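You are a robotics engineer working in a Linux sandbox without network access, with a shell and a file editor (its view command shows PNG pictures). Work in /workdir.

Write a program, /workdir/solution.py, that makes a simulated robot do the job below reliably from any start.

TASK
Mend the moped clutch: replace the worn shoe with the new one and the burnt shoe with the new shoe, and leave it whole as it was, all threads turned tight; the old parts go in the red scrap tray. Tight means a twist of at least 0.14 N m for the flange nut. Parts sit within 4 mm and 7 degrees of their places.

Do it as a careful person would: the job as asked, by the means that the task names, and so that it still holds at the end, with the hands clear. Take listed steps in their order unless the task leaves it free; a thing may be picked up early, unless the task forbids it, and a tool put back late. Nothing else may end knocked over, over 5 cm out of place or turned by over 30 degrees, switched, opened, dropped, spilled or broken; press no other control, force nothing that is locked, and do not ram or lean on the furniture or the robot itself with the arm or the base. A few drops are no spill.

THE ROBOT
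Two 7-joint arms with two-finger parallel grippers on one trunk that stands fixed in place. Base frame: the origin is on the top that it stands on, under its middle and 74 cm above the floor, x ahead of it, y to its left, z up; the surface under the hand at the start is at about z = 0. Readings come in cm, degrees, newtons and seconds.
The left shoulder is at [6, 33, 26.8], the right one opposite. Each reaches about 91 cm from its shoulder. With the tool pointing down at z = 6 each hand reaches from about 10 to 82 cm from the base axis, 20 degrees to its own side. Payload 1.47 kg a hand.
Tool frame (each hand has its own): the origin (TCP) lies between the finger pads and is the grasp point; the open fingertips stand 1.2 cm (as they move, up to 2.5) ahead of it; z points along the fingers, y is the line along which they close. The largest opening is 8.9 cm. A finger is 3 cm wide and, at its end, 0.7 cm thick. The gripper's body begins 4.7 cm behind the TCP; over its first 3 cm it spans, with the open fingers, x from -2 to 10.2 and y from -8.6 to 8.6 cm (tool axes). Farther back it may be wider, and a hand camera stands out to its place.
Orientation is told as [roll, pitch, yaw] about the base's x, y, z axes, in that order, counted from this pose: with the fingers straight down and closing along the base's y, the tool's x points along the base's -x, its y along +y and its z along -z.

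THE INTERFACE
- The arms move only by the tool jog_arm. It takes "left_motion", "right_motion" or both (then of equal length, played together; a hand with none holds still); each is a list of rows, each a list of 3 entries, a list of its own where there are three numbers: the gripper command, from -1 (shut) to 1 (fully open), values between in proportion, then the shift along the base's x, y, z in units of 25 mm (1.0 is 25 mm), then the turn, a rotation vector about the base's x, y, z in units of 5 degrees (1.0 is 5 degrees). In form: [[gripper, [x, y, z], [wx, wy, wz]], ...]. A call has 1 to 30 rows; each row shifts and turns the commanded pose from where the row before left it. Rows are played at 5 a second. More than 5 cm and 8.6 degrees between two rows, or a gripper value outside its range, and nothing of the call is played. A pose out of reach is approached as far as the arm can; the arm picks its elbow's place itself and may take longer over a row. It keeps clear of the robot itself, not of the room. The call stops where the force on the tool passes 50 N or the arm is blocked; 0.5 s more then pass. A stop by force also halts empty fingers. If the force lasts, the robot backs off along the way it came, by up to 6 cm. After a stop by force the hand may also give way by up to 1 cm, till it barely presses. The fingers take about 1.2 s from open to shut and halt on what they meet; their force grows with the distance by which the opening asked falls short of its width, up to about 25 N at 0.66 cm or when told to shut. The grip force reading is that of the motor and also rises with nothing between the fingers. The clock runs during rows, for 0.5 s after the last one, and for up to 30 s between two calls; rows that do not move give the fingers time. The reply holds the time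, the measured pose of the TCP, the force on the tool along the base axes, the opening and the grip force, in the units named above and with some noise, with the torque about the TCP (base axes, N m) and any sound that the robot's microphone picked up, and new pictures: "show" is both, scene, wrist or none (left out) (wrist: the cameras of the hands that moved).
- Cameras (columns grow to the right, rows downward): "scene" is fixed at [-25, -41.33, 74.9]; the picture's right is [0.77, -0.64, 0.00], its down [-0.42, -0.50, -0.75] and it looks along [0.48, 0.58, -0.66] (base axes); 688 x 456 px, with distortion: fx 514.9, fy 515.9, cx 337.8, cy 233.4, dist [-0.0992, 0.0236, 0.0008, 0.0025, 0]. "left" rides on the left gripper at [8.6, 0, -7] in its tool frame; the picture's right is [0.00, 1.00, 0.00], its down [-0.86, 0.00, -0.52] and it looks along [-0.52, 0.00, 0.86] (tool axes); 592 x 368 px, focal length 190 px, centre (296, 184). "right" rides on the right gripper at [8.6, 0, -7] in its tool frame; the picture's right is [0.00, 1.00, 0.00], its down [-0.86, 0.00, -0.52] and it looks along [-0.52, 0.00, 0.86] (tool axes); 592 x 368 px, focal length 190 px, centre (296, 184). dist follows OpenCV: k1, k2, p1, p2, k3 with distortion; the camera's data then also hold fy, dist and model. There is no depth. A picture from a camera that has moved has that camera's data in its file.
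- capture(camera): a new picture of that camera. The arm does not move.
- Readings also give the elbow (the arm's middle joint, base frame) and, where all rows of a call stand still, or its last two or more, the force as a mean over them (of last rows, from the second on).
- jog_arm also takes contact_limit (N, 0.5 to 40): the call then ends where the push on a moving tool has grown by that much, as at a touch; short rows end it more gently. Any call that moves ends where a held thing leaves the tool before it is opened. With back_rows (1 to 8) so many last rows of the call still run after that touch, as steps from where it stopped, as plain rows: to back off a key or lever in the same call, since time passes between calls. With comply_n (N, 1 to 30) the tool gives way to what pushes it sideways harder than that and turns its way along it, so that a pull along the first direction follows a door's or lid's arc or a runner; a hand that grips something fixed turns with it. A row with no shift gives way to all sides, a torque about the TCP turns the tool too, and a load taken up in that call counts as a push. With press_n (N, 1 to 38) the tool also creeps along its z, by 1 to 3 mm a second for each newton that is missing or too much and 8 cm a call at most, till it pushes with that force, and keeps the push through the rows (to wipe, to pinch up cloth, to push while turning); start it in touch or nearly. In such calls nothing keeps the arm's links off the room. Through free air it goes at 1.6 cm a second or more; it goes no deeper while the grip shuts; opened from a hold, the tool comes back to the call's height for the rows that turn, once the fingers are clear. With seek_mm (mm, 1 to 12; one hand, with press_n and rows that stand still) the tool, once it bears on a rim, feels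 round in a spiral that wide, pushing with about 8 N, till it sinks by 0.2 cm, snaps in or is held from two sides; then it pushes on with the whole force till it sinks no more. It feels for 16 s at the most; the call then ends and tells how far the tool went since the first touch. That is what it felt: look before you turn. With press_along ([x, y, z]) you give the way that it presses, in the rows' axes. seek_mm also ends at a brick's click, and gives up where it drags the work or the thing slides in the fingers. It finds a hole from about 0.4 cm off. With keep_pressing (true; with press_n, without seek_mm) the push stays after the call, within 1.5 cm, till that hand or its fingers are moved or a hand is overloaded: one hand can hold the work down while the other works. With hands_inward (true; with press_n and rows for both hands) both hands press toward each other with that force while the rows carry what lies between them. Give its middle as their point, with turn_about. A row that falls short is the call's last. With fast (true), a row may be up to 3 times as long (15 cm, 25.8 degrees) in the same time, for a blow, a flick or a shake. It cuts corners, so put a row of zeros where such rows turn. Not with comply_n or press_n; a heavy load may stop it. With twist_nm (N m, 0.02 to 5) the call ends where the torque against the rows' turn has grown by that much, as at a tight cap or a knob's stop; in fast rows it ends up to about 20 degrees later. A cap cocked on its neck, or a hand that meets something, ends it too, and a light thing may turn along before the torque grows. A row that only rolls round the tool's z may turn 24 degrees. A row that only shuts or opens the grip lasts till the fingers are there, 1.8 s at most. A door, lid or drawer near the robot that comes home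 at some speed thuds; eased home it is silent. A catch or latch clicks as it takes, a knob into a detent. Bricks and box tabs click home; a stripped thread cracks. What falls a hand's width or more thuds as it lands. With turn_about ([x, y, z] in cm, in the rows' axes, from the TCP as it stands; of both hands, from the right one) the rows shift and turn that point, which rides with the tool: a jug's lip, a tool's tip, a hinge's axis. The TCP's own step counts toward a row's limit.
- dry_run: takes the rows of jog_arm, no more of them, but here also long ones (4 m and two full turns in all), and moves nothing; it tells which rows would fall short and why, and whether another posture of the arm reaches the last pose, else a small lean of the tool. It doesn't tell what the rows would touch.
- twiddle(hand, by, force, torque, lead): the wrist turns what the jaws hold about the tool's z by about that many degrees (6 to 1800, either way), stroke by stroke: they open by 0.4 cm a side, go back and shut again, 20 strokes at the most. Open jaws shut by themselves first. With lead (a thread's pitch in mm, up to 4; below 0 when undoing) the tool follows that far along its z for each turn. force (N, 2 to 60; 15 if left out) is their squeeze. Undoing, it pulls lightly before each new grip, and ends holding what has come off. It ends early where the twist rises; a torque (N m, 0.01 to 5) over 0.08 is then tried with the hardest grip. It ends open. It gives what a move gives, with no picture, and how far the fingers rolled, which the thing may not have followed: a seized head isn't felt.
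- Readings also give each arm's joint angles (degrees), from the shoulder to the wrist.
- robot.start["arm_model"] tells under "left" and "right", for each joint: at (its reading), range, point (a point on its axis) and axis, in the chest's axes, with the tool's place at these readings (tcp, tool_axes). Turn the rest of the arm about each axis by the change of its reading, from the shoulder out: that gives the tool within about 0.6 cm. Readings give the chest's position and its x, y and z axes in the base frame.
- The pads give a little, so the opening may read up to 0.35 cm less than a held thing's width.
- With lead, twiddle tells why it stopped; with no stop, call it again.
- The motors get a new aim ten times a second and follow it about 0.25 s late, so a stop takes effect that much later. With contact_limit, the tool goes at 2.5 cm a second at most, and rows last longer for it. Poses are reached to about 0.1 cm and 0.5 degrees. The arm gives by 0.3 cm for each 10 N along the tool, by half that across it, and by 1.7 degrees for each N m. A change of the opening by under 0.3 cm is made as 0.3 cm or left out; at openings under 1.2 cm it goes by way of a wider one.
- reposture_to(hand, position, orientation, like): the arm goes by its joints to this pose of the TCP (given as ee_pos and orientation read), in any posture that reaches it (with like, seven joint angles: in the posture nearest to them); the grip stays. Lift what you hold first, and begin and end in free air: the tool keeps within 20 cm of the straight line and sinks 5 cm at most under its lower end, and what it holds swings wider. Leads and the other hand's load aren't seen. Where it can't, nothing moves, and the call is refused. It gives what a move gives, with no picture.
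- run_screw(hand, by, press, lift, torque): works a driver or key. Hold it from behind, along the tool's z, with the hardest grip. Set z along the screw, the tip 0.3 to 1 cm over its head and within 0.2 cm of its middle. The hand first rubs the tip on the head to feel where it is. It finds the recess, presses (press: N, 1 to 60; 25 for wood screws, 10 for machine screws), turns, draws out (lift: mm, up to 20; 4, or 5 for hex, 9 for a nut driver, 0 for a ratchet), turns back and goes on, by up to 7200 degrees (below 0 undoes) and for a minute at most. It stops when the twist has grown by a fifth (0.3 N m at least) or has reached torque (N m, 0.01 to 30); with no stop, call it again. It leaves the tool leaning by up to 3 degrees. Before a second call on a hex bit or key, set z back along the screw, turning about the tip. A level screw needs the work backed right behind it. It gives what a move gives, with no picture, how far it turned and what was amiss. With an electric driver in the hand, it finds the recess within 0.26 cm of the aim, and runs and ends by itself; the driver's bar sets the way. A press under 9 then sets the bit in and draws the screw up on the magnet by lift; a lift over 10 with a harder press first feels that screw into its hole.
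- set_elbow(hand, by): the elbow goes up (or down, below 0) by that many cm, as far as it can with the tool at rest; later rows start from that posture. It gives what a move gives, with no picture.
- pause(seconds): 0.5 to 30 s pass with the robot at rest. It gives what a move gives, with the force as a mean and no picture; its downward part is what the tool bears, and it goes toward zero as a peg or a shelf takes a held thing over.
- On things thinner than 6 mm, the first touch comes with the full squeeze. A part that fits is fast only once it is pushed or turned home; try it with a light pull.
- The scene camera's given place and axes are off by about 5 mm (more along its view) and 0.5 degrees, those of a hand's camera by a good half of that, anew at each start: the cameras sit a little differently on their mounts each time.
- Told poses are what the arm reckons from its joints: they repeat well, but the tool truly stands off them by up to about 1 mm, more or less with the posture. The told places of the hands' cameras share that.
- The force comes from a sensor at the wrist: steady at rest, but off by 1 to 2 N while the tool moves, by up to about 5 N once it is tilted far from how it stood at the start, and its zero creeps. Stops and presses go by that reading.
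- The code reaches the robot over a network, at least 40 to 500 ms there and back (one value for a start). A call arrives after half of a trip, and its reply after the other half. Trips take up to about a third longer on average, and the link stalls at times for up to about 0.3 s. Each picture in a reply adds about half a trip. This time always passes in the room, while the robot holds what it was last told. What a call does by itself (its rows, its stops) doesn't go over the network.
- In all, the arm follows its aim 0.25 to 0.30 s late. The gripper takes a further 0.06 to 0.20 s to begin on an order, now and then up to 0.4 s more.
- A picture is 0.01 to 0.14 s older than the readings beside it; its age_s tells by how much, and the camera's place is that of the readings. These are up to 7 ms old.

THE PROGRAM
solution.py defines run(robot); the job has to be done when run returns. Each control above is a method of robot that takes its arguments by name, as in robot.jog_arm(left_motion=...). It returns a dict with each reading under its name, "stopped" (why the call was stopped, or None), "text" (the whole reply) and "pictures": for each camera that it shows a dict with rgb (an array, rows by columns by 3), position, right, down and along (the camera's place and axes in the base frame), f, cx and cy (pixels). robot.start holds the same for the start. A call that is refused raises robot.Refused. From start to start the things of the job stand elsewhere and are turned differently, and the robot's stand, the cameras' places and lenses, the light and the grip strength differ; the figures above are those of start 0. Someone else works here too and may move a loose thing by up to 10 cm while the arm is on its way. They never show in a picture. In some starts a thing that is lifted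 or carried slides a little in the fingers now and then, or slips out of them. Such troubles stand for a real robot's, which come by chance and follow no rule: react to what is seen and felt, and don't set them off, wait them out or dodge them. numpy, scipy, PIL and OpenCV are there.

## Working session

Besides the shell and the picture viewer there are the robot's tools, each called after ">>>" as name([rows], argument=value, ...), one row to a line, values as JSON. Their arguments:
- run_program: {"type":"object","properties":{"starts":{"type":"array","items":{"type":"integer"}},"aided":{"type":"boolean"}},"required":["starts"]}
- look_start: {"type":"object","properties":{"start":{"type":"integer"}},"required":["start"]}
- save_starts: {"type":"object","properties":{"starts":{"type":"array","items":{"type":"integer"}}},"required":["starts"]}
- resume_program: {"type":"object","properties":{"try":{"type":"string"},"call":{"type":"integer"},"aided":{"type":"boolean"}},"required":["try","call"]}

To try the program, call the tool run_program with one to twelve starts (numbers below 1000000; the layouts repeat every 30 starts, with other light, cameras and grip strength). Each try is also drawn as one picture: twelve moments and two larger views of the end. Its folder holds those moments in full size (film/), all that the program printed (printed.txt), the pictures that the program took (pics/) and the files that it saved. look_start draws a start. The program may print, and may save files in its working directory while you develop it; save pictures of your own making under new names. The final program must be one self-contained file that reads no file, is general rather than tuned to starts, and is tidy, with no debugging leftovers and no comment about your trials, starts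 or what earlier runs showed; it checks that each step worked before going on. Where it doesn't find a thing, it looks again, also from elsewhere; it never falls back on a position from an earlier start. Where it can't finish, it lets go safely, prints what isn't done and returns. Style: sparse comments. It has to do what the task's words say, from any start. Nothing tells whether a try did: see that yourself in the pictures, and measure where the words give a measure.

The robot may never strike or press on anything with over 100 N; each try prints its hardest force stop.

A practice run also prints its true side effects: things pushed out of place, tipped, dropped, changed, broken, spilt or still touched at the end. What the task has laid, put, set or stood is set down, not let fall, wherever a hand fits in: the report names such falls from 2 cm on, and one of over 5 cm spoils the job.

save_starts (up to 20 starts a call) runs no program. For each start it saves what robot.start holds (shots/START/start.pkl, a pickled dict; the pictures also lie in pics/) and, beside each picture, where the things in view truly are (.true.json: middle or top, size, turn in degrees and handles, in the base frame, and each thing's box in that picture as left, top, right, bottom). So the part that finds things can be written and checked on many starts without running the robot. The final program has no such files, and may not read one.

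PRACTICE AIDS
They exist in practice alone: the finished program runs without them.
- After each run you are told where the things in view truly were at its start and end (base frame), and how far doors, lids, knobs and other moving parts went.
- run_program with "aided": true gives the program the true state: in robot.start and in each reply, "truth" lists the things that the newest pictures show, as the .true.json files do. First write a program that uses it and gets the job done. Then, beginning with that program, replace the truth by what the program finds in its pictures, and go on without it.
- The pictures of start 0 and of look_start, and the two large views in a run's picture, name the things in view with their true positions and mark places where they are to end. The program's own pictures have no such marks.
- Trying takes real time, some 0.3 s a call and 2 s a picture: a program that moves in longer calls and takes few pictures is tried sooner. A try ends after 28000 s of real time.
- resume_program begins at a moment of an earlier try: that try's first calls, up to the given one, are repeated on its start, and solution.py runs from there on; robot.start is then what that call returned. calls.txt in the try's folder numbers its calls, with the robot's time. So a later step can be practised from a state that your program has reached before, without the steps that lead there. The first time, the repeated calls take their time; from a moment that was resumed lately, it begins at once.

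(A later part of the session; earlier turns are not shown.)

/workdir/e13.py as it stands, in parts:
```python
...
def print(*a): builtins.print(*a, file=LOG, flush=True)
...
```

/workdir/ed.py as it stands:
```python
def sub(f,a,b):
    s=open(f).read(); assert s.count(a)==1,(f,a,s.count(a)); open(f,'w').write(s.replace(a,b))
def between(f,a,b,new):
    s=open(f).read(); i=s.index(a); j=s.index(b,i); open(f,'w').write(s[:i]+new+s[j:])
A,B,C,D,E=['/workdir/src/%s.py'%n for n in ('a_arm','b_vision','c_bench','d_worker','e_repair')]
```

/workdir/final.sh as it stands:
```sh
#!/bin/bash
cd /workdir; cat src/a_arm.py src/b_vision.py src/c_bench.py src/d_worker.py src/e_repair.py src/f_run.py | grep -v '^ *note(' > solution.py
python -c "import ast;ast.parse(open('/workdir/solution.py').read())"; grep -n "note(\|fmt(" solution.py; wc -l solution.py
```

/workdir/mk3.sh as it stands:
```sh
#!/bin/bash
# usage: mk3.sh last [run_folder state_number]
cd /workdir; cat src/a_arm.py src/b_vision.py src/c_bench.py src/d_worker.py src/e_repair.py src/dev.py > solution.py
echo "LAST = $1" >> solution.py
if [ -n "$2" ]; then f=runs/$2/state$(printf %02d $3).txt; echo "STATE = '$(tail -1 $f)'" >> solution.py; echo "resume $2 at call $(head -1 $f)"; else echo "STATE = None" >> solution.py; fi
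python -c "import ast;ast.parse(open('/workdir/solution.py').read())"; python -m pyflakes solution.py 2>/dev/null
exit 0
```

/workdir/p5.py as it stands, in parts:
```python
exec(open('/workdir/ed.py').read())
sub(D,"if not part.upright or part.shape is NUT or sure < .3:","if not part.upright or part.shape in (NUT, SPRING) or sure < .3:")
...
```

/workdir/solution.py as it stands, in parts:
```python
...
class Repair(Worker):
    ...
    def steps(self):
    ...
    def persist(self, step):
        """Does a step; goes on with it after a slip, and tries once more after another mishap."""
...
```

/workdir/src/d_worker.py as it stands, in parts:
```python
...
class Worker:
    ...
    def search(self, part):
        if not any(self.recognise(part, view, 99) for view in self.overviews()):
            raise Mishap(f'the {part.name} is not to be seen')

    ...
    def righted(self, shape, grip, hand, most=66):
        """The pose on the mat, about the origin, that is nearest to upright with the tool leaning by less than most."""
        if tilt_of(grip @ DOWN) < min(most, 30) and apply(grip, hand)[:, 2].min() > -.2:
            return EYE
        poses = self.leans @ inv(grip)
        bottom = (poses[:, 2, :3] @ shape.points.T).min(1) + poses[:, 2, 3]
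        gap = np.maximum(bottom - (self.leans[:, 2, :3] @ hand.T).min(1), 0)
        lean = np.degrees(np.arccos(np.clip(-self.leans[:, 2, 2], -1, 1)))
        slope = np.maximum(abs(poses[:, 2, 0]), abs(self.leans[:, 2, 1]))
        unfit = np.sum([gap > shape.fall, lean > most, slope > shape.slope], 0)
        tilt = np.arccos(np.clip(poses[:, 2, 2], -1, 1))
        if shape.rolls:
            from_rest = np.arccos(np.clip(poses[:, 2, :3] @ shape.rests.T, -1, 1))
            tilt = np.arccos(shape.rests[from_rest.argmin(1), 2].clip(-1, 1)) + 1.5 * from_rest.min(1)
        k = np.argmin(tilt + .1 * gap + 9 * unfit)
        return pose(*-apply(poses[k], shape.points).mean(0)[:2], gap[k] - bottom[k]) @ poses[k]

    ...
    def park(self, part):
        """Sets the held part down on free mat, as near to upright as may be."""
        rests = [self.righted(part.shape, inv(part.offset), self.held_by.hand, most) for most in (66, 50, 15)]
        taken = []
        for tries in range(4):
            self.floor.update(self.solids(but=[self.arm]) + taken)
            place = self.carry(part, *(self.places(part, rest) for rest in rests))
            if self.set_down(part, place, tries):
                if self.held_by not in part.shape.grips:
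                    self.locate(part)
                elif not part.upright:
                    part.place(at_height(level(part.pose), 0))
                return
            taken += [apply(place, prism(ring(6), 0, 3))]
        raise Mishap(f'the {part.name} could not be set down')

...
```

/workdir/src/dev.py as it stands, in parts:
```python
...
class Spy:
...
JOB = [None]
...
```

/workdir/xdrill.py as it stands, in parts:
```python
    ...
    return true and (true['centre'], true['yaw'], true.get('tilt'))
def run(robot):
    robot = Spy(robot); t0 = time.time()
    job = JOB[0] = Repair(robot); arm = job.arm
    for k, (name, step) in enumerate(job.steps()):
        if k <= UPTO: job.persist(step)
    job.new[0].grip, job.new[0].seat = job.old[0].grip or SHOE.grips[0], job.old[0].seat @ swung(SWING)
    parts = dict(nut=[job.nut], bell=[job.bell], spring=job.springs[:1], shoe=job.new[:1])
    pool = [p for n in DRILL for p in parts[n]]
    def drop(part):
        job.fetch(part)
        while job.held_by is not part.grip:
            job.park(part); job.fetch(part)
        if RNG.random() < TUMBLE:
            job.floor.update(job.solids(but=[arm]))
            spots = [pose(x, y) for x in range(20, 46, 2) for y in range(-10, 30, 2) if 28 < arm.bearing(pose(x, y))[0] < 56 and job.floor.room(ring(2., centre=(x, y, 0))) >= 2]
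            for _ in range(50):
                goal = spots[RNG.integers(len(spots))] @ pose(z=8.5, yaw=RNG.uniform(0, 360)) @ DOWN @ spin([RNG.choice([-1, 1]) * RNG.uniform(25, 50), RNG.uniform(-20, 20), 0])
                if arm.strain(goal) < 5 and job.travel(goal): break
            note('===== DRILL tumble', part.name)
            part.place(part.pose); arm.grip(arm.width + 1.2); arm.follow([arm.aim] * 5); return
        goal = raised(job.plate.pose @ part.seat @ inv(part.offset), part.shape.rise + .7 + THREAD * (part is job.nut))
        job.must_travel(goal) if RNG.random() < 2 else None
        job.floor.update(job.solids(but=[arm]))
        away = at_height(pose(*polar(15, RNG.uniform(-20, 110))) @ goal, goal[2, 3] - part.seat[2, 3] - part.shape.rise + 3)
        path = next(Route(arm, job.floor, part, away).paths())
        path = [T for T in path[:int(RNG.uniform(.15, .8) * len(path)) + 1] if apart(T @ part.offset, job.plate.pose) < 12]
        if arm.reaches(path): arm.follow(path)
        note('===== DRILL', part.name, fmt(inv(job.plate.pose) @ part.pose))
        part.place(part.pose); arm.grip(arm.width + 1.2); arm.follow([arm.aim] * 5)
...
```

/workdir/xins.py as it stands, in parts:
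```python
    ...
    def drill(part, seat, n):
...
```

```bash
cd /workdir && show(){ awk -F'[][ ]' -v a=$2 -v b=$3 '$2>=a && $2<=b' runs/$1/log.txt | grep -E "DRILL|approach spring|missed spring|set down spring|found spring|RESULT|dragged|DROPPED" | awk '/found/{last=$0;next}{if(last)print last; last=""; print}' | sed 's/   */ /g; s/ spring//; s/TRUE//' | cut -c1-125; }; show 046_start2 790 1610; echo; show 046_start131 460 873
```

```text
[794 1543] ===== DRILL tumble
[824 1586] found 1.12 [33.65 24.33 0.52] yaw -74 tilt 135  ([33.6, 24.2, 0.5], -74.0, 135)
[827 1604] approach 74.19 108 6.05 (32.76 24.07 2.61 y16.0 t0.0,0.0)
[839 1626] set down 0.01 (34.05 28.26 0.53 y150.2 t78.2,-43.9) (34.25 28.51 2.69 y61.0 t-39.3,21.9)
[877 1678] found 1.03 [33.86 27.91 0.52] yaw -33 tilt 90  ([33.9, 27.7, 0.5], -29.0, 93)
[883 1697] approach 36.73 76 6.05 (33.47 27.21 2.31 y60.9 t0.0,0.0)
[895 1729] set down 0.03 (35.96 22.19 0.37 y-179.0 t40.0,0.8) (35.97 22.71 2.54 y91.2 t-50.0,-0.8)
[930 1779] found 1.1 [36. 21.24 0.52] yaw 2 tilt 135  ([36.0, 21.0, 0.5], 1.0, 135)
[936 1796] approach 83.66 73 6.05 (36.01 20.83 2.86 y91.6 t-15.0,-0.4)
[950 1827] set down -0.06 (22.28 16.15 0.57 y-69.3 t-28.0,75.0) (22.76 16.32 2.70 y20.5 t-17.5,46.7)
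[991 1884] found 1.01 [21.93 16.11 0.52] yaw -67 tilt 90  ([21.9, 16.0, 0.5], -70.0, 93)
[998 1904] approach 49.45 67 6.05 (21.17 15.83 2.31 y20.3 t0.0,0.0)
[1010 1936] set down 0.05 (22.27 16.11 0.38 y110.5 t14.0,-37.7) (22.66 16.28 2.51 y20.4 t-17.5,46.7)
[1049 1990] found 1.09 [21.15 15.84 0.52] yaw -69 tilt 135  ([21.1, 15.7, 0.5], -70.0, 135)
[1056 2010] approach 73.29 90 6.05 (20.28 15.51 2.61 y20.8 t0.0,0.0)
[1064 2028] set down 0.05 (34.14 26.31 0.57 y65.2 t-91.7,-34.1) (34.29 26.57 2.71 y65.8 t-41.0,18.4)
[1094 2073] found 1.04 [33.95 25.98 0.52] yaw -26 tilt 90  ([33.9, 25.8, 0.5], -24.0, 93)
[1096 2088] approach 48.72 73 6.05 (33.62 25.24 2.31 y65.9 t0.0,0.0)
[1108 2118] set down 0.0 (22.17 16.09 0.34 y110.8 t14.4,-37.3) (22.64 16.28 2.49 y20.8 t-17.7,46.6)
[1145 2172] found 1.09 [21.16 15.83 0.52] yaw -69 tilt 135  ([21.1, 15.6, 0.5], -69.0, 135)
[1148 2189] approach 73.3 90 6.05 (20.29 15.50 2.61 y20.7 t0.0,0.0)
[1161 2213] set down -0.03 (35.94 24.31 0.49 y26.5 t-89.8,-13.7) (36.00 24.59 2.63 y80.9 t-44.2,7.1)
[1188 2255] found 1.07 [35.87 23.91 0.52] yaw -7 tilt 90  ([35.9, 23.7, 0.5], -9.0, 93)
[1190 2270] approach 40.78 58 6.05 (35.75 23.12 2.31 y81.1 t0.0,0.0)
[1198 2295] set down 0.04 (22.20 16.09 0.37 y111.0 t14.3,-37.2) (22.71 16.25 2.53 y21.0 t-17.8,46.6)
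[1237 2348] found 1.01 [21.63 15.93 0.52] yaw -68 tilt 90  ([21.6, 15.8, 0.5], -69.0, 93)
[1245 2370] approach 49.32 68 6.05 (20.89 15.64 2.31 y21.2 t0.0,0.0)
[1257 2402] set down -0.01 (22.16 16.14 0.33 y111.0 t14.5,-37.3) (22.66 16.31 2.53 y21.1 t-17.8,46.8)
[1296 2455] found 1.1 [21.1 15.83 0.52] yaw -69 tilt 135  ([21.1, 15.7, 0.5], -69.0, 135)
[1303 2475] approach 73.24 90 6.05 (20.24 15.49 2.61 y21.3 t0.0,0.0)
[1311 2493] set down 0.09 (34.03 26.25 0.61 y-33.7 t-78.7,43.4) (34.20 26.55 2.74 y66.2 t-40.9,18.2)
[1353 2548] found 1.03 [33.95 26.04 0.52] yaw -23 tilt 90  ([33.9, 25.9, 0.5], -24.0, 93)
[1359 2567] approach 48.71 73 6.05 (33.63 25.30 2.31 y66.3 t0.0,0.0)
[1371 2598] set down 0.03 (22.18 16.09 0.37 y111.1 t14.3,-37.3) (22.63 16.26 2.48 y21.1 t-18.0,46.7)
[1408 2651] found 1.1 [21.2 15.89 0.52] yaw -70 tilt 135  ([21.2, 15.7, 0.5], -70.0, 135)
[1411 2666] approach 73.34 90 6.05 (20.34 15.57 2.61 y20.2 t0.0,0.0)
[1424 2690] set down 0.42 (34.35 26.23 0.94 y-70.7 t-41.3,79.9) (34.54 26.35 3.02 y35.3 t-25.9,36.5)
[1455 2735] found 1.18 [33.53 25.84 0.52] yaw 126 tilt 180  ([33.5, 25.7, 0.5], -55.0, 180)
[1457 2746] approach 75.41 113 6.05 (34.10 26.25 2.63 y-144.5 t0.0,0.0)
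[1465 2763] set down 0.08 (33.95 25.78 0.99 y156.0 t40.5,-18.4) (33.74 25.24 2.55 y-114.3 t40.7,-18.5)
[1495 2802] found 1.09 [34.11 26.19 0.52] yaw 156 tilt 135  ([34.1, 26.1, 0.5], -24.0, 135)
[1497 2812] approach 69.04 90 6.05 (34.48 27.03 2.61 y-113.9 t0.0,0.0)
[1505 2829] set down 0.12 (32.04 27.67 0.65 y171.7 t88.6,-13.4) (31.98 27.41 2.79 y-98.9 t44.4,-6.9)
[1539 2872] found 1.01 [32.12 28.18 0.52] yaw 173 tilt 90  ([32.1, 28.1, 0.5], -9.0, 93)
[1545 2885] approach 48.43 78 6.05 (32.25 28.97 2.31 y-99.1 t0.0,0.0)
[1553 2903] set down 0.07 (30.00 29.86 0.29 y-39.4 t-19.5,15.7) (29.29 29.05 2.25 y-129.3 t50.3,-41.5)
[1591 2951] found 1.19 [29.7 29.75 0.52] yaw -39 tilt 0  ([29.7, 29.6, 0.5], -39.0, 0)
[1597 2967] approach 4.31 2 1.04 (28.22 30.95 2.72 y141.2 t0.0,0.0)
[1605 2987] set down 0.01 (38.06 -24.06 0.02 y-9.0 t-0.0,-0.1) (36.18 -23.76 2.68 y171.0 t0.1,0.2)
[1610 2992] RESULT (135, 0.9) ok ([38.0, -24.0, 0.5], -9.0, 0) 1447

[488 1055] found 1.18 [20.53 4.99 0.52] yaw 8 tilt 135  ([20.5, 5.1, 0.5], 7.0, 135)
[490 1066] approach 110.12 78 1.04 (22.01 5.21 2.60 y-172.3 t-0.0,-0.0)
[498 1088] set down -0.02 (28.11 8.23 0.86 y172.8 t-44.7,5.7) (26.57 8.08 2.64 y-7.2 t-0.1,0.1)
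[529 1138] found 1.15 [28.11 7.87 0.52] yaw -3 tilt 135  ([28.1, 7.9, 0.5], 177.0, 135)
[531 1152] approach 67.1 99 6.05 (28.06 6.95 2.61 y86.8 t0.0,0.0)
[539 1172] set down 0.09 (24.28 12.18 0.61 y-61.1 t-41.9,79.3) (24.53 12.31 2.72 y26.9 t-20.3,39.9)
[569 1221] found 1.12 [23.97 11.87 0.52] yaw -59 tilt 90  ([23.9, 12.0, 0.5], 115.0, 93)
[571 1238] approach 33.61 87 6.05 (23.24 11.53 2.31 y25.2 t0.0,0.0)
[583 1269] set down 0.1 (26.08 8.19 0.43 y130.0 t25.7,-30.6) (26.47 8.49 2.52 y40.2 t-32.2,38.2)
[613 1318] found 1.18 [25.27 7.32 0.52] yaw -50 tilt 135  ([25.2, 7.4, 0.5], 130.0, 135)
[615 1334] approach 67.38 99 6.05 (24.56 6.73 2.61 y40.0 t0.0,0.0)
[623 1352] set down 0.07 (24.21 14.14 0.58 y-154.7 t33.1,92.1) (24.47 14.32 2.71 y25.1 t-19.3,40.7)
[661 1411] found 1.13 [23.77 13.88 0.52] yaw -61 tilt 90  ([23.7, 13.9, 0.5], 115.0, 93)
[667 1432] approach 33.77 87 6.05 (23.04 13.55 2.31 y24.7 t0.0,0.0)
[674 1446] DROPPED (24.24 14.08 6.10 y-152.4 t31.4,92.2) 4.76
[707 1498] found 1.1 [25.74 15.11 0.52] yaw -125 tilt 90  ([25.7, 15.3, 0.5], 59.0, 93)
[714 1521] approach 52.68 91 6.05 (25.05 15.52 2.31 y-30.9 t0.0,0.0)
[727 1556] set down 0.04 (26.05 8.18 0.37 y142.6 t31.9,-24.4) (26.36 8.60 2.52 y52.5 t-39.6,30.5)
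[765 1614] found 1.17 [25.4 7.22 0.52] yaw -37 tilt 135  ([25.3, 7.2, 0.5], 142.0, 135)
[767 1630] approach 67.21 107 6.05 (24.84 6.49 2.61 y52.7 t0.0,0.0)
[775 1648] set down 0.01 (26.20 8.25 0.53 y93.3 t32.0,-85.1) (26.38 8.40 2.67 y37.7 t-27.5,35.9)
[813 1706] found 1.11 [25.85 7.89 0.52] yaw -49 tilt 90  ([25.8, 7.9, 0.5], 128.0, 93)
[815 1722] approach 35.97 81 6.05 (25.21 7.40 2.31 y37.9 t0.0,0.0)
[823 1746] set down 0.03 (30.08 6.14 0.27 y142.4 t20.0,-15.1) (30.69 7.01 2.24 y52.6 t-51.8,39.5)
[857 1800] found 1.25 [30.25 6.29 0.52] yaw 143 tilt 0  ([30.2, 6.4, 0.5], 143.0, 0)
[859 1812] approach 24.31 2 1.04 (28.73 7.44 2.72 y143.0 t0.0,0.0)
[868 1832] set down 0.02 (26.05 8.00 0.03 y53.2 t-0.1,-0.0) (27.18 9.48 2.75 y53.3 t0.1,0.0)
[873 1839] RESULT (135, 0.9) ok ([26.2, 8.1, 0.5], 53.0, 0) 827
```

```bash
cd /workdir && awk -F'[][ ]' '$2>=883 && $2<=896' runs/046_start2/log.txt | cut -c1-200; awk -F'[][ ]' '$2>=571 && $2<=584' runs/046_start131/log.txt | cut -c1-200; grep -h "set down spring" runs/046*/log.txt | awk '{split($NF,a,/[t,)]/); l=sqrt(a[2]^2+a[3]^2); printf "%d\n", l/5+.5}' | sort -n | uniq -c | awk '{print $2*5, $1}' | tr '\n' ';'
```

```text
[883 1697]    at (33.45 27.26 7.24 y60.9 t0.0,0.1) [ 54. -27. -48. 164. -33.  39. -84.]
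[883 1697] approach spring 36.73 76 6.05 (33.47 27.21 2.31 y60.9 t0.0,0.0)
[886 1705] gripped spring 6.11 -0.0 [-0.4  1.1 -0.2]
[888 1707]    path 3 5 7 8
[889 1709]    at (33.44 27.20 7.79 y61.1 t0.1,-0.0) [ 54. -29. -48. 164. -34.  41. -83.]
[890 1710]    reposture [ 33. -26. -24. 164. -17.  41. -95.] [ 33. -22. -25. 166. -16.  36. -96.] None
[891 1712]    reposture [  12.  -24.    0.  166.    0.   36. -107.] [  13.  -21.   -1.  166.   -1.   35. -107.] None
[892 1712]    path 11 7 6 6 6 6 6 6 6 6 6 6
[893 1725]    at (35.95 22.74 6.08 y91.2 t-50.1,-1.0) [  16.    3.  -25.  155.   66.   57. -154.]
[895 1729] set down spring 0.03 (35.96 22.19 0.37 y-179.0 t40.0,0.8) (35.97 22.71 2.54 y91.2 t-50.0,-0.8)
[571 1238]    at (23.26 11.54 7.26 y25.2 t0.0,0.0) [ 77. -23. -30. 166. -20.  36. -89.]
[571 1238] approach spring 33.61 87 6.05 (23.24 11.53 2.31 y25.2 t0.0,0.0)
[574 1246] gripped spring 6.12 -0.08 [-0.6  0.3  0.5]
[576 1249]    path 3 5 7 8
[577 1251]    at (23.23 11.58 7.78 y25.3 t-0.0,-0.1) [ 76. -25. -29. 166. -20.  37. -90.]
[578 1252]    reposture [ 63. -25. -14. 166. -10.  37. -97.] [ 63. -23. -14. 167.  -9.  36. -97.] None
[579 1254]    reposture [  51.  -25.    0.  167.    0.   36. -104.] [  52.  -22.   -0.  167.   -0.   35. -103.] None
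[580 1254]    path 9 7 6 6 6 6 6 6 6 6
[581 1264]    at (26.59 8.50 5.87 y40.3 t-32.4,38.1) [  50.   12.  -27.  144.   54.   68. -158.]
[583 1269] set down spring 0.1 (26.08 8.19 0.43 y130.0 t25.7,-30.6) (26.47 8.49 2.52 y40.2 t-32.2,38.2)
0 52;10 1;15 1;30 3;35 1;45 28;50 13;60 4;65 17;
```

```bash
cd /workdir && cat > t35.py <<'EOF'
import re,glob,sys,collections,math
C=collections.Counter()
for f in sum((glob.glob(f'runs/{r}*/log.txt') for r in sys.argv[1:]),[]):
    tilt=None;pend=None;w=None
    for l in open(f):
        if 'found spring' in l:
            m=re.search(r'TRUE.*, (\d+)\)',l)
            if m:
                tilt=int(m.group(1))
                if pend: C[pend+(tilt,)]+=1; pend=None
        elif 'approach spring' in l: w=l.split()[6]; pend=None
        elif 'set down spring' in l and w=='6.05':
            a,b=map(float,re.findall(r't(-?[\d.]+),(-?[\d.]+)\)',l)[-1]); pend=(tilt,5*round(math.hypot(a,b)/5))
for k in sorted(C,key=str): print(k,C[k])
EOF
python t35.py 046 039 038; cat > /tmp/p.py <<'EOF'
exec(open('/workdir/ed.py').read())
sub(D,"+ 1.5 * from_rest.min(1)","+ 2.4 * from_rest.min(1)")
sub(D,"for most in (66, 50, 15)]","for most in (66, 61, 56, 50, 15)]")
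EOF
python /tmp/p.py
```

```text
(135, 25, 135) 2
(135, 30, 135) 3
(135, 30, 93) 2
(135, 35, 93) 3
(135, 45, 180) 1
(135, 45, 93) 22
(135, 50, 93) 1
(135, 60, 135) 2
(135, 60, 93) 2
(135, 65, 135) 4
(135, 65, 93) 15
(180, 0, 135) 1
(180, 30, 135) 2
(180, 45, 135) 4
(180, 55, 135) 1
(180, 65, 135) 2
(93, 0, 93) 1
(93, 15, 93) 1
(93, 35, 135) 2
(93, 45, 0) 1
(93, 5, 93) 1
(93, 50, 0) 4
(93, 50, 135) 9
(93, 50, 93) 1
(93, 65, 0) 33
(93, 65, 135) 6
(93, 65, 180) 1
```

```bash
cd /workdir && python t35.py 046 | tr '\n' ';'; grep -n "set down spring" runs/039*/log.txt runs/046*/log.txt | head -0; python - <<'EOF'
import re,glob,math
for f in sorted(glob.glob('/workdir/runs/039*/log.txt')+glob.glob('/workdir/runs/046*/log.txt')):
    tilt=None;pend=None;w=None;hist=[]
    for l in open(f):
        if 'found spring' in l:
            m=re.search(r'TRUE.*, (\d+)\)',l)
            if m:
                tilt=int(m.group(1))
                if pend and pend[:2]==(93,65) and tilt>0: print(f[14:],*hist[-4:],l,sep='   ')
                pend=None; hist.append(l)
        elif 'approach spring' in l: w=l.split()[6]; pend=None; hist.append(l)
        elif 'gripped spring' in l: hist.append(l)
        elif 'set down spring' in l and w=='6.05':
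            a,b=map(float,re.findall(r't(-?[\d.]+),(-?[\d.]+)\)',l)[-1]); pend=(tilt,5*round(math.hypot(a,b)/5)); hist.append(l)
EOF
```

```text
(135, 30, 93) 1;(135, 45, 180) 1;(135, 45, 93) 22;(135, 50, 93) 1;(135, 60, 135) 2;(135, 60, 93) 2;(180, 0, 135) 1;(180, 30, 135) 2;(180, 45, 135) 4;(93, 0, 93) 1;(93, 15, 93) 1;(93, 45, 0) 1;(93, 50, 0) 4;(93, 50, 135) 7;(93, 50, 93) 1;(93, 65, 0) 17;039_start13/log.txt   [265 606]    found spring 1.17 [ 9.95 -9.93  0.52] yaw -80 tilt 90 TRUE ([9.8, -10.0, 0.5], 94.0, 93)
   [267 618] approach spring 61.79 49 6.05 (9.66 -9.95 2.57 y3.8 t-1.0,15.0)
   [270 626] gripped spring 6.11 -0.05 [-0.7  0.  -0.2]
   [275 636] set down spring 0.03 (10.18 -9.96 0.36 y94.0 t2.8,-40.0) (11.19 -9.91 2.26 y4.0 t-4.4,64.6)
   [291 656]    found spring 1.3 [ 9.17 -9.99  0.52] yaw 94 tilt 135 TRUE ([9.0, -10.1, 0.5], 94.0, 135)

039_start13/log.txt   [624 1248]    found spring 1.16 [  9.93 -10.11   0.52] yaw -140 tilt 90 TRUE ([9.8, -10.1, 0.5], -83.0, 93)
   [626 1261] approach spring 69.05 44 6.05 (9.64 -10.16 2.57 y9.8 t-2.5,14.8)
   [629 1268] gripped spring 6.11 -0.04 [-0.8  0.2  0.7]
   [635 1284] set down spring 0.08 (45.93 38.25 0.41 y-170.3 t39.4,6.8) (45.72 39.30 2.26 y99.8 t-64.1,-11.1)
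   [657 1317]    found spring 1.21 [46.22 37.11  0.52] yaw 9 tilt 135 TRUE ([46.1, 37.1, 0.5], 9.0, 135)

039_start4/log.txt   [312 651]    found spring 1.1 [10.12 -9.84  0.52] yaw -106 tilt 90 TRUE ([10.0, -9.9, 0.5], 92.0, 93)
   [314 664] approach spring 58.62 51 6.05 (9.83 -9.86 2.57 y2.9 t-0.8,15.0)
   [317 671] gripped spring 6.12 -0.05 [0.4 0.5 0.4]
   [323 686] set down spring 0.08 (43.95 38.17 0.41 y-176.9 t40.3,2.2) (43.90 39.22 2.26 y92.9 t-64.6,-3.2)
   [338 709]    found spring 1.18 [44.16 37.2   0.52] yaw 3 tilt 135 TRUE ([44.1, 37.0, 0.5], -177.0, 135)

039_start4/log.txt   [434 868]    found spring 1.09 [ 9.96 -9.95  0.52] yaw -65 tilt 90 TRUE ([9.8, -10.0, 0.5], 94.0, 93)
   [436 880] approach spring 58.59 51 6.05 (9.66 -9.97 2.57 y3.4 t-0.9,15.0)
   [439 887] gripped spring 6.12 0.06 [0.1 1.1 0.6]
   [445 902] set down spring 0.04 (43.97 38.24 0.37 y-176.6 t40.0,2.4) (43.93 39.42 2.25 y93.3 t-64.7,-3.7)
   [460 926]    found spring 1.17 [44.27 37.18  0.52] yaw 6 tilt 135 TRUE ([44.2, 37.0, 0.5], -174.0, 135)

039_start4/log.txt   [516 1018]    found spring 1.1 [ 9.97 -9.86  0.52] yaw -85 tilt 90 TRUE ([9.9, -9.9, 0.5], 96.0, 93)
   [518 1030] approach spring 61.7 49 6.05 (9.68 -9.90 2.57 y6.1 t-1.6,14.9)
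   [521 1037] gripped spring 6.12 0.0 [0.  1.  0.2]
   [526 1046] set down spring 0.03 (10.26 -9.93 0.36 y96.3 t4.3,-39.6) (11.32 -9.80 2.29 y6.2 t-7.0,64.7)
   [543 1066]    found spring 1.27 [ 9.25 -9.96  0.52] yaw 97 tilt 135 TRUE ([9.1, -10.1, 0.5], 97.0, 135)

039_start4/log.txt   [589 1140]    found spring 1.11 [ 9.83 -9.95  0.52] yaw -110 tilt 90 TRUE ([9.7, -10.0, 0.5], 97.0, 93)
   [591 1153] approach spring 61.63 44 6.05 (9.53 -9.99 2.57 y8.1 t-2.1,14.8)
   [594 1160] gripped spring 6.12 0.01 [-0.3  0.8  0.1]
   [600 1175] set down spring 0.05 (45.92 40.23 0.38 y-172.1 t40.1,5.7) (45.73 41.32 2.26 y98.2 t-63.9,-9.3)
   [619 1202]    found spring 1.17 [46.15 39.26  0.52] yaw 7 tilt 135 TRUE ([46.1, 39.0, 0.5], -173.0, 135)
```

```bash
cd /workdir && python - <<'EOF'
s=open('xdrill.py').read()
s=s.replace("def run(robot):\n    robot = Spy(robot); t0 = time.time()\n    job = JOB[0] = Repair(robot); arm = job.arm\n    for k, (name, step) in enumerate(job.steps()):\n        if k <= UPTO: job.persist(step)\n",
"def run(robot):\n    robot = Spy(robot); t0 = time.time()\n    job = JOB[0] = Repair(robot); first = 0\n    for upto, what, tumble, real in PLAN:\n        for k, (name, step) in enumerate(job.steps()):\n            if first <= k <= upto: job.persist(step)\n        first = upto + 1; drill(job, t0, what, tumble, real)\ndef drill(job, t0, DRILL, TUMBLE, REAL):\n    arm = job.arm\n")
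s=s.replace("RNG.uniform(.15, .8)","RNG.uniform(*FRACTION)")
open('xdrill2.py','w').write(s)
EOF
./mk3.sh 99; cat xdrill2.py >> solution.py; echo "PLAN, FRACTION = [(2, ['nut'], 0., 1100), (4, ['spring'], 1., 1900)], (.1, .5)" >> solution.py
```

```text
(no output)
```

>>> run_program(starts=[125,131,2,4,16,23], aided=true)

```text
start 125: the program ran to its end; ended at 2597 s after 1511 calls; force stops 0; side effects: none; picture: runs/047_start125/film.png
truly, at the start (base frame, cm): new shoe middle [38.3, 28.9, 1.4], turned 106.0 degrees; new shoe middle [22.0, 27.8, 1.4], turned 60.0 degrees; blue shoe spring middle [24.7, 5.7, 5.9], turned 175.0 degrees; blue shoe spring middle [24.3, 0.3, 5.9], turned 175.0 degrees; clutch bell middle [24.5, 3.0, 6.1], turned -90.0 degrees; flange nut middle [24.5, 3.0, 9.3], turned -90.0 degrees; worn shoe middle [26.4, 2.8, 4.9], turned -90.0 degrees; burnt shoe middle [22.6, 3.2, 4.9], turned 90.0 degrees; red scrap tray top [25.5, -16.5, 0.4], turned -90.0 degrees; clutch leaflet middle [53.9, -3.8, 13.3], turned -87.0 degrees; long head nut middle [31.0, 40.6, 2.1], turned -90.0 degrees; red plug cap middle [36.4, 43.8, 3.4], turned -90.0 degrees; red scrap tray middle [25.5, -16.5, 1.3], turned -90.0 degrees; thick washer middle [25.8, 40.6, 2.1], turned -90.0 degrees; hollow dowel middle [20.6, 40.6, 1.6], turned -90.0 degrees; long head nut middle [31.0, 45.0, 2.1], turned -90.0 degrees
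truly, at the end (base frame, cm): new shoe middle [38.3, 28.9, 1.4], turned 106.0 degrees; new shoe middle [22.0, 27.8, 1.4], turned 60.0 degrees; blue shoe spring middle [36.1, 7.8, 0.5], turned 90.0 degrees; blue shoe spring middle [24.2, 0.4, 5.9], turned 175.0 degrees; clutch bell middle [26.1, 17.9, 2.5], turned -91.0 degrees; flange nut middle [30.0, 17.3, 4.1], turned 118.0 degrees; worn shoe middle [26.4, 2.9, 4.9], turned -90.0 degrees; burnt shoe middle [22.5, 3.3, 4.9], turned 89.0 degrees; red scrap tray top [25.5, -16.5, 0.4], turned -90.0 degrees; clutch leaflet middle [53.9, -3.8, 13.3], turned -87.0 degrees; red scrap tray middle [25.5, -16.5, 1.3], turned -90.0 degrees; long head nut middle [31.0, 40.6, 2.1], turned -90.0 degrees; thick washer middle [25.8, 40.6, 2.1], turned -90.0 degrees; red plug cap middle [36.4, 43.8, 3.4], turned -90.0 degrees; long head nut middle [31.0, 45.0, 2.1], turned -90.0 degrees; thick washer middle [25.8, 45.0, 2.1], turned -90.0 degrees

start 131: the program ran to its end; ended at 1894 s after 944 calls; force stops 0; side effects: none; picture: runs/047_start131/film.png
truly, at the start (base frame, cm): new shoe middle [12.2, 8.5, 1.4], turned 8.0 degrees; new shoe middle [34.4, 17.1, 1.4], turned 73.0 degrees; blue shoe spring middle [29.3, -9.7, 5.9], turned 175.0 degrees; clutch bell middle [29.5, -7.0, 6.1], turned -90.0 degrees; flange nut middle [29.5, -7.0, 9.3], turned -90.0 degrees; worn shoe middle [31.4, -7.2, 4.9], turned -90.0 degrees; burnt shoe middle [27.6, -6.8, 4.9], turned 90.0 degrees; red scrap tray top [30.5, -26.5, 0.4], turned -90.0 degrees; red scrap tray middle [30.5, -26.5, 1.3], turned -90.0 degrees; clutch leaflet middle [55.8, 3.7, 13.3], turned -87.0 degrees; thick washer middle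 [30.8, 30.6, 2.1], turned -90.0 degrees; long head nut middle [36.0, 30.6, 2.1], turned -90.0 degrees
truly, at the end (base frame, cm): new shoe middle [12.2, 8.5, 1.4], turned 8.0 degrees; new shoe middle [34.4, 17.1, 1.4], turned 73.0 degrees; blue shoe spring middle [18.3, 0.1, 0.5], turned -136.0 degrees; blue shoe spring middle [29.3, -9.7, 5.9], turned 175.0 degrees; clutch bell middle [23.9, 12.0, 2.5], turned -90.0 degrees; flange nut middle [17.9, -10.1, 0.7], turned 173.0 degrees; worn shoe middle [31.5, -7.2, 4.9], turned -90.0 degrees; burnt shoe middle [27.6, -6.8, 4.9], turned 90.0 degrees; red scrap tray top [30.5, -26.5, 0.4], turned -90.0 degrees; red scrap tray middle [30.5, -26.5, 1.3], turned -90.0 degrees; hollow dowel middle [25.6, 30.6, 1.6], turned -90.0 degrees; clutch leaflet middle [55.8, 3.7, 13.3], turned -87.0 degrees; long head nut middle [36.0, 30.6, 2.1], turned -90.0 degrees; hollow dowel middle [25.6, 35.0, 1.6], turned -90.0 degrees; long head nut middle [36.0, 35.0, 2.1], turned -90.0 degrees; hollow dowel middle [25.6, 39.4, 1.6], turned -90.0 degrees

start 2: the program ran to its end; ended at 1869 s after 1008 calls; force stops 0; side effects: none; picture: runs/047_start2/film.png
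truly, at the start (base frame, cm): new shoe middle [30.5, 12.8, 1.4], turned -3.0 degrees; new shoe middle [32.7, -0.1, 1.4], turned 47.0 degrees; blue shoe spring middle [19.7, 5.7, 5.9], turned 175.0 degrees; clutch bell middle [19.5, 3.0, 6.1], turned -90.0 degrees; flange nut middle [19.5, 3.0, 9.3], turned -90.0 degrees; worn shoe middle [21.4, 2.8, 4.9], turned -90.0 degrees; burnt shoe middle [17.6, 3.2, 4.9], turned 90.0 degrees; red scrap tray top [20.5, -16.5, 0.4], turned -90.0 degrees; clutch leaflet middle [51.1, 3.1, 13.3], turned -93.0 degrees; red plug cap middle [31.4, 43.8, 3.4], turned -90.0 degrees; red scrap tray middle [20.5, -16.5, 1.3], turned -90.0 degrees; long head nut middle [26.0, 40.6, 2.1], turned -90.0 degrees; long head nut middle [26.0, 45.0, 2.1], turned -90.0 degrees; new spark plug middle [31.4, 51.6, 4.7], turned -90.0 degrees; long head nut middle [26.0, 49.4, 2.1], turned -90.0 degrees; wooden peg board middle [23.8, 47.2, 1.2], turned -90.0 degrees
truly, at the end (base frame, cm): new shoe middle [30.5, 12.8, 1.4], turned -3.0 degrees; new shoe middle [30.3, -0.9, 1.4], turned 6.0 degrees; blue shoe spring middle [37.9, -24.0, 0.5], turned 177.0 degrees; blue shoe spring middle [19.3, 0.3, 5.9], turned 175.0 degrees; clutch bell middle [28.0, 26.0, 2.5], turned -90.0 degrees; flange nut middle [25.8, 1.9, 1.0], turned 55.0 degrees; worn shoe middle [21.4, 2.9, 4.9], turned -90.0 degrees; burnt shoe middle [17.6, 3.2, 4.9], turned 90.0 degrees; red scrap tray top [20.5, -16.5, 0.4], turned -90.0 degrees; red scrap tray middle [20.5, -16.5, 1.3], turned -90.0 degrees; clutch leaflet middle [51.1, 3.1, 13.3], turned -93.0 degrees

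start 4: the program ran to its end; ended at 1770 s after 901 calls; force stops 0; side effects: none; picture: runs/047_start4/film.png
truly, at the start (base frame, cm): new shoe middle [34.9, 8.2, 1.4], turned -37.0 degrees; new shoe middle [16.3, 25.6, 1.4], turned -87.0 degrees; blue shoe spring middle [24.7, 10.7, 5.9], turned 175.0 degrees; blue shoe spring middle [24.3, 5.3, 5.9], turned 175.0 degrees; clutch bell middle [24.5, 8.0, 6.1], turned -90.0 degrees; flange nut middle [24.5, 8.0, 9.3], turned -90.0 degrees; worn shoe middle [26.4, 7.8, 4.9], turned -90.0 degrees; burnt shoe middle [22.5, 8.2, 4.9], turned 90.0 degrees; red scrap tray top [25.5, -11.5, 0.4], turned -90.0 degrees; clutch leaflet middle [55.4, -1.2, 13.3], turned -89.0 degrees; red scrap tray middle [25.5, -11.5, 1.3], turned -90.0 degrees; red plug cap middle [36.4, 48.8, 3.4], turned -90.0 degrees; long head nut middle [31.0, 45.6, 2.1], turned -90.0 degrees; thick washer middle [25.8, 45.6, 2.1], turned -90.0 degrees; long head nut middle [31.0, 50.0, 2.1], turned -90.0 degrees; hollow dowel middle [20.6, 45.6, 1.6], turned -90.0 degrees
truly, at the end (base frame, cm): new shoe middle [36.1, 16.6, 1.4], turned -67.0 degrees; new shoe middle [16.3, 25.6, 1.4], turned -87.0 degrees; blue shoe spring middle [11.9, 10.0, 0.5], turned 115.0 degrees; blue shoe spring middle [24.2, 5.4, 5.9], turned 175.0 degrees; clutch bell middle [30.0, 30.0, 2.5], turned -90.0 degrees; flange nut middle [40.0, 33.9, 1.0], turned 7.0 degrees; worn shoe middle [26.4, 7.9, 4.9], turned -90.0 degrees; burnt shoe middle [22.5, 8.2, 4.9], turned 89.0 degrees; red scrap tray top [25.5, -11.5, 0.4], turned -90.0 degrees; red scrap tray middle [25.5, -11.5, 1.3], turned -90.0 degrees; hollow dowel middle [20.4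, 45.6, 1.6], turned -90.0 degrees; thick washer middle [25.6, 45.6, 2.1], turned -90.0 degrees; long head nut middle [30.8, 45.5, 2.1], turned -90.0 degrees; hollow dowel middle [20.4, 50.0, 1.6], turned -90.0 degrees; thick washer middle [25.6, 49.9, 2.1], turned -90.0 degrees; long head nut middle [30.8, 49.9, 2.1], turned -90.0 degrees

start 16: the program ran to its end; ended at 1761 s after 1012 calls; force stops 0; side effects: none; picture: runs/047_start16/film.png
truly, at the start (base frame, cm): new shoe middle [25.0, 24.2, 1.4], turned -125.0 degrees; new shoe middle [27.9, 11.6, 1.4], turned -41.0 degrees; blue shoe spring middle [24.7, 0.7, 5.9], turned 175.0 degrees; clutch bell middle [24.5, -2.0, 6.1], turned -90.0 degrees; flange nut middle [24.5, -2.0, 9.3], turned -90.0 degrees; worn shoe middle [26.4, -2.2, 4.9], turned -90.0 degrees; burnt shoe middle [22.6, -1.8, 4.9], turned 90.0 degrees; red scrap tray top [25.5, -21.5, 0.4], turned -90.0 degrees; clutch leaflet middle [54.9, -2.0, 13.3], turned -89.0 degrees; red scrap tray middle [25.5, -21.5, 1.3], turned -90.0 degrees; long head nut middle [31.0, 35.6, 2.1], turned -90.0 degrees; red plug cap middle [36.4, 38.8, 3.4], turned -90.0 degrees; thick washer middle [25.8, 35.6, 2.1], turned -90.0 degrees; long head nut middle [31.0, 40.0, 2.1], turned -90.0 degrees; hollow dowel middle [20.6, 35.6, 1.6], turned -90.0 degrees; thick washer middle [25.8, 40.0, 2.1], turned -90.0 degrees
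truly, at the end (base frame, cm): new shoe middle [25.0, 24.2, 1.4], turned -125.0 degrees; new shoe middle [27.9, 11.6, 1.4], turned -41.0 degrees; blue shoe spring middle [36.0, 0.1, 0.5], turned 71.0 degrees; blue shoe spring middle [24.3, -4.7, 5.9], turned 175.0 degrees; clutch bell middle [38.0, 24.1, 2.5], turned -91.0 degrees; flange nut middle [18.0, 12.0, 0.7], turned -22.0 degrees; worn shoe middle [26.4, -2.2, 4.9], turned -90.0 degrees; burnt shoe middle [22.6, -1.8, 4.9], turned 90.0 degrees; red scrap tray top [25.5, -21.5, 0.4], turned -90.0 degrees; clutch leaflet middle [54.9, -2.0, 13.3], turned -89.0 degrees; red scrap tray middle [25.5, -21.5, 1.3], turned -90.0 degrees; long head nut middle [31.0, 35.6, 2.1], turned -90.0 degrees; red plug cap middle [36.4, 38.8, 3.4], turned -90.0 degrees; hollow dowel middle [20.6, 35.6, 1.6], turned -90.0 degrees; long head nut middle [31.0, 40.0, 2.1], turned -90.0 degrees; hollow dowel middle [20.6, 40.0, 1.6], turned -90.0 degrees

start 23: the program ran to its end; ended at 2108 s after 941 calls; force stops 0; side effects: none; picture: runs/047_start23/film.png
truly, at the start (base frame, cm): new shoe middle [6.1, 17.9, 1.4], turned -115.0 degrees; new shoe middle [41.2, 26.2, 1.4], turned -91.0 degrees; blue shoe spring middle [29.3, 0.3, 5.9], turned 175.0 degrees; clutch bell middle [29.5, 3.0, 6.1], turned -90.0 degrees; flange nut middle [29.5, 3.0, 9.3], turned -90.0 degrees; worn shoe middle [31.4, 2.8, 4.9], turned -90.0 degrees; burnt shoe middle [27.6, 3.2, 4.9], turned 90.0 degrees; red scrap tray top [30.5, -16.5, 0.4], turned -90.0 degrees; red scrap tray middle [30.5, -16.5, 1.3], turned -90.0 degrees; clutch leaflet middle [59.7, 2.8, 13.3], turned -88.0 degrees; long head nut middle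 [36.0, 40.6, 2.1], turned -90.0 degrees; thick washer middle [30.8, 40.6, 2.1], turned -90.0 degrees; red plug cap middle [41.4, 43.8, 3.4], turned -90.0 degrees
truly, at the end (base frame, cm): new shoe middle [6.1, 17.9, 1.4], turned -115.0 degrees; new shoe middle [41.2, 26.2, 1.4], turned -91.0 degrees; blue shoe spring middle [16.2, 4.6, 0.5], turned -177.0 degrees; blue shoe spring middle [29.3, 0.2, 5.9], turned 174.0 degrees; clutch bell middle [28.1, 26.1, 2.5], turned -90.0 degrees; flange nut middle [30.0, 15.9, 0.7], turned 121.0 degrees; worn shoe middle [31.6, 2.8, 4.9], turned -92.0 degrees; burnt shoe middle [27.5, 3.2, 4.9], turned 90.0 degrees; red scrap tray top [30.5, -16.5, 0.4], turned -90.0 degrees; red scrap tray middle [30.5, -16.5, 1.3], turned -90.0 degrees; thick washer middle [30.8, 40.6, 2.1], turned -90.0 degrees; long head nut middle [36.0, 40.6, 2.1], turned -90.0 degrees; clutch leaflet middle [59.7, 2.8, 13.3], turned -88.0 degrees; thick washer middle [30.8, 45.0, 2.1], turned -90.0 degrees
```

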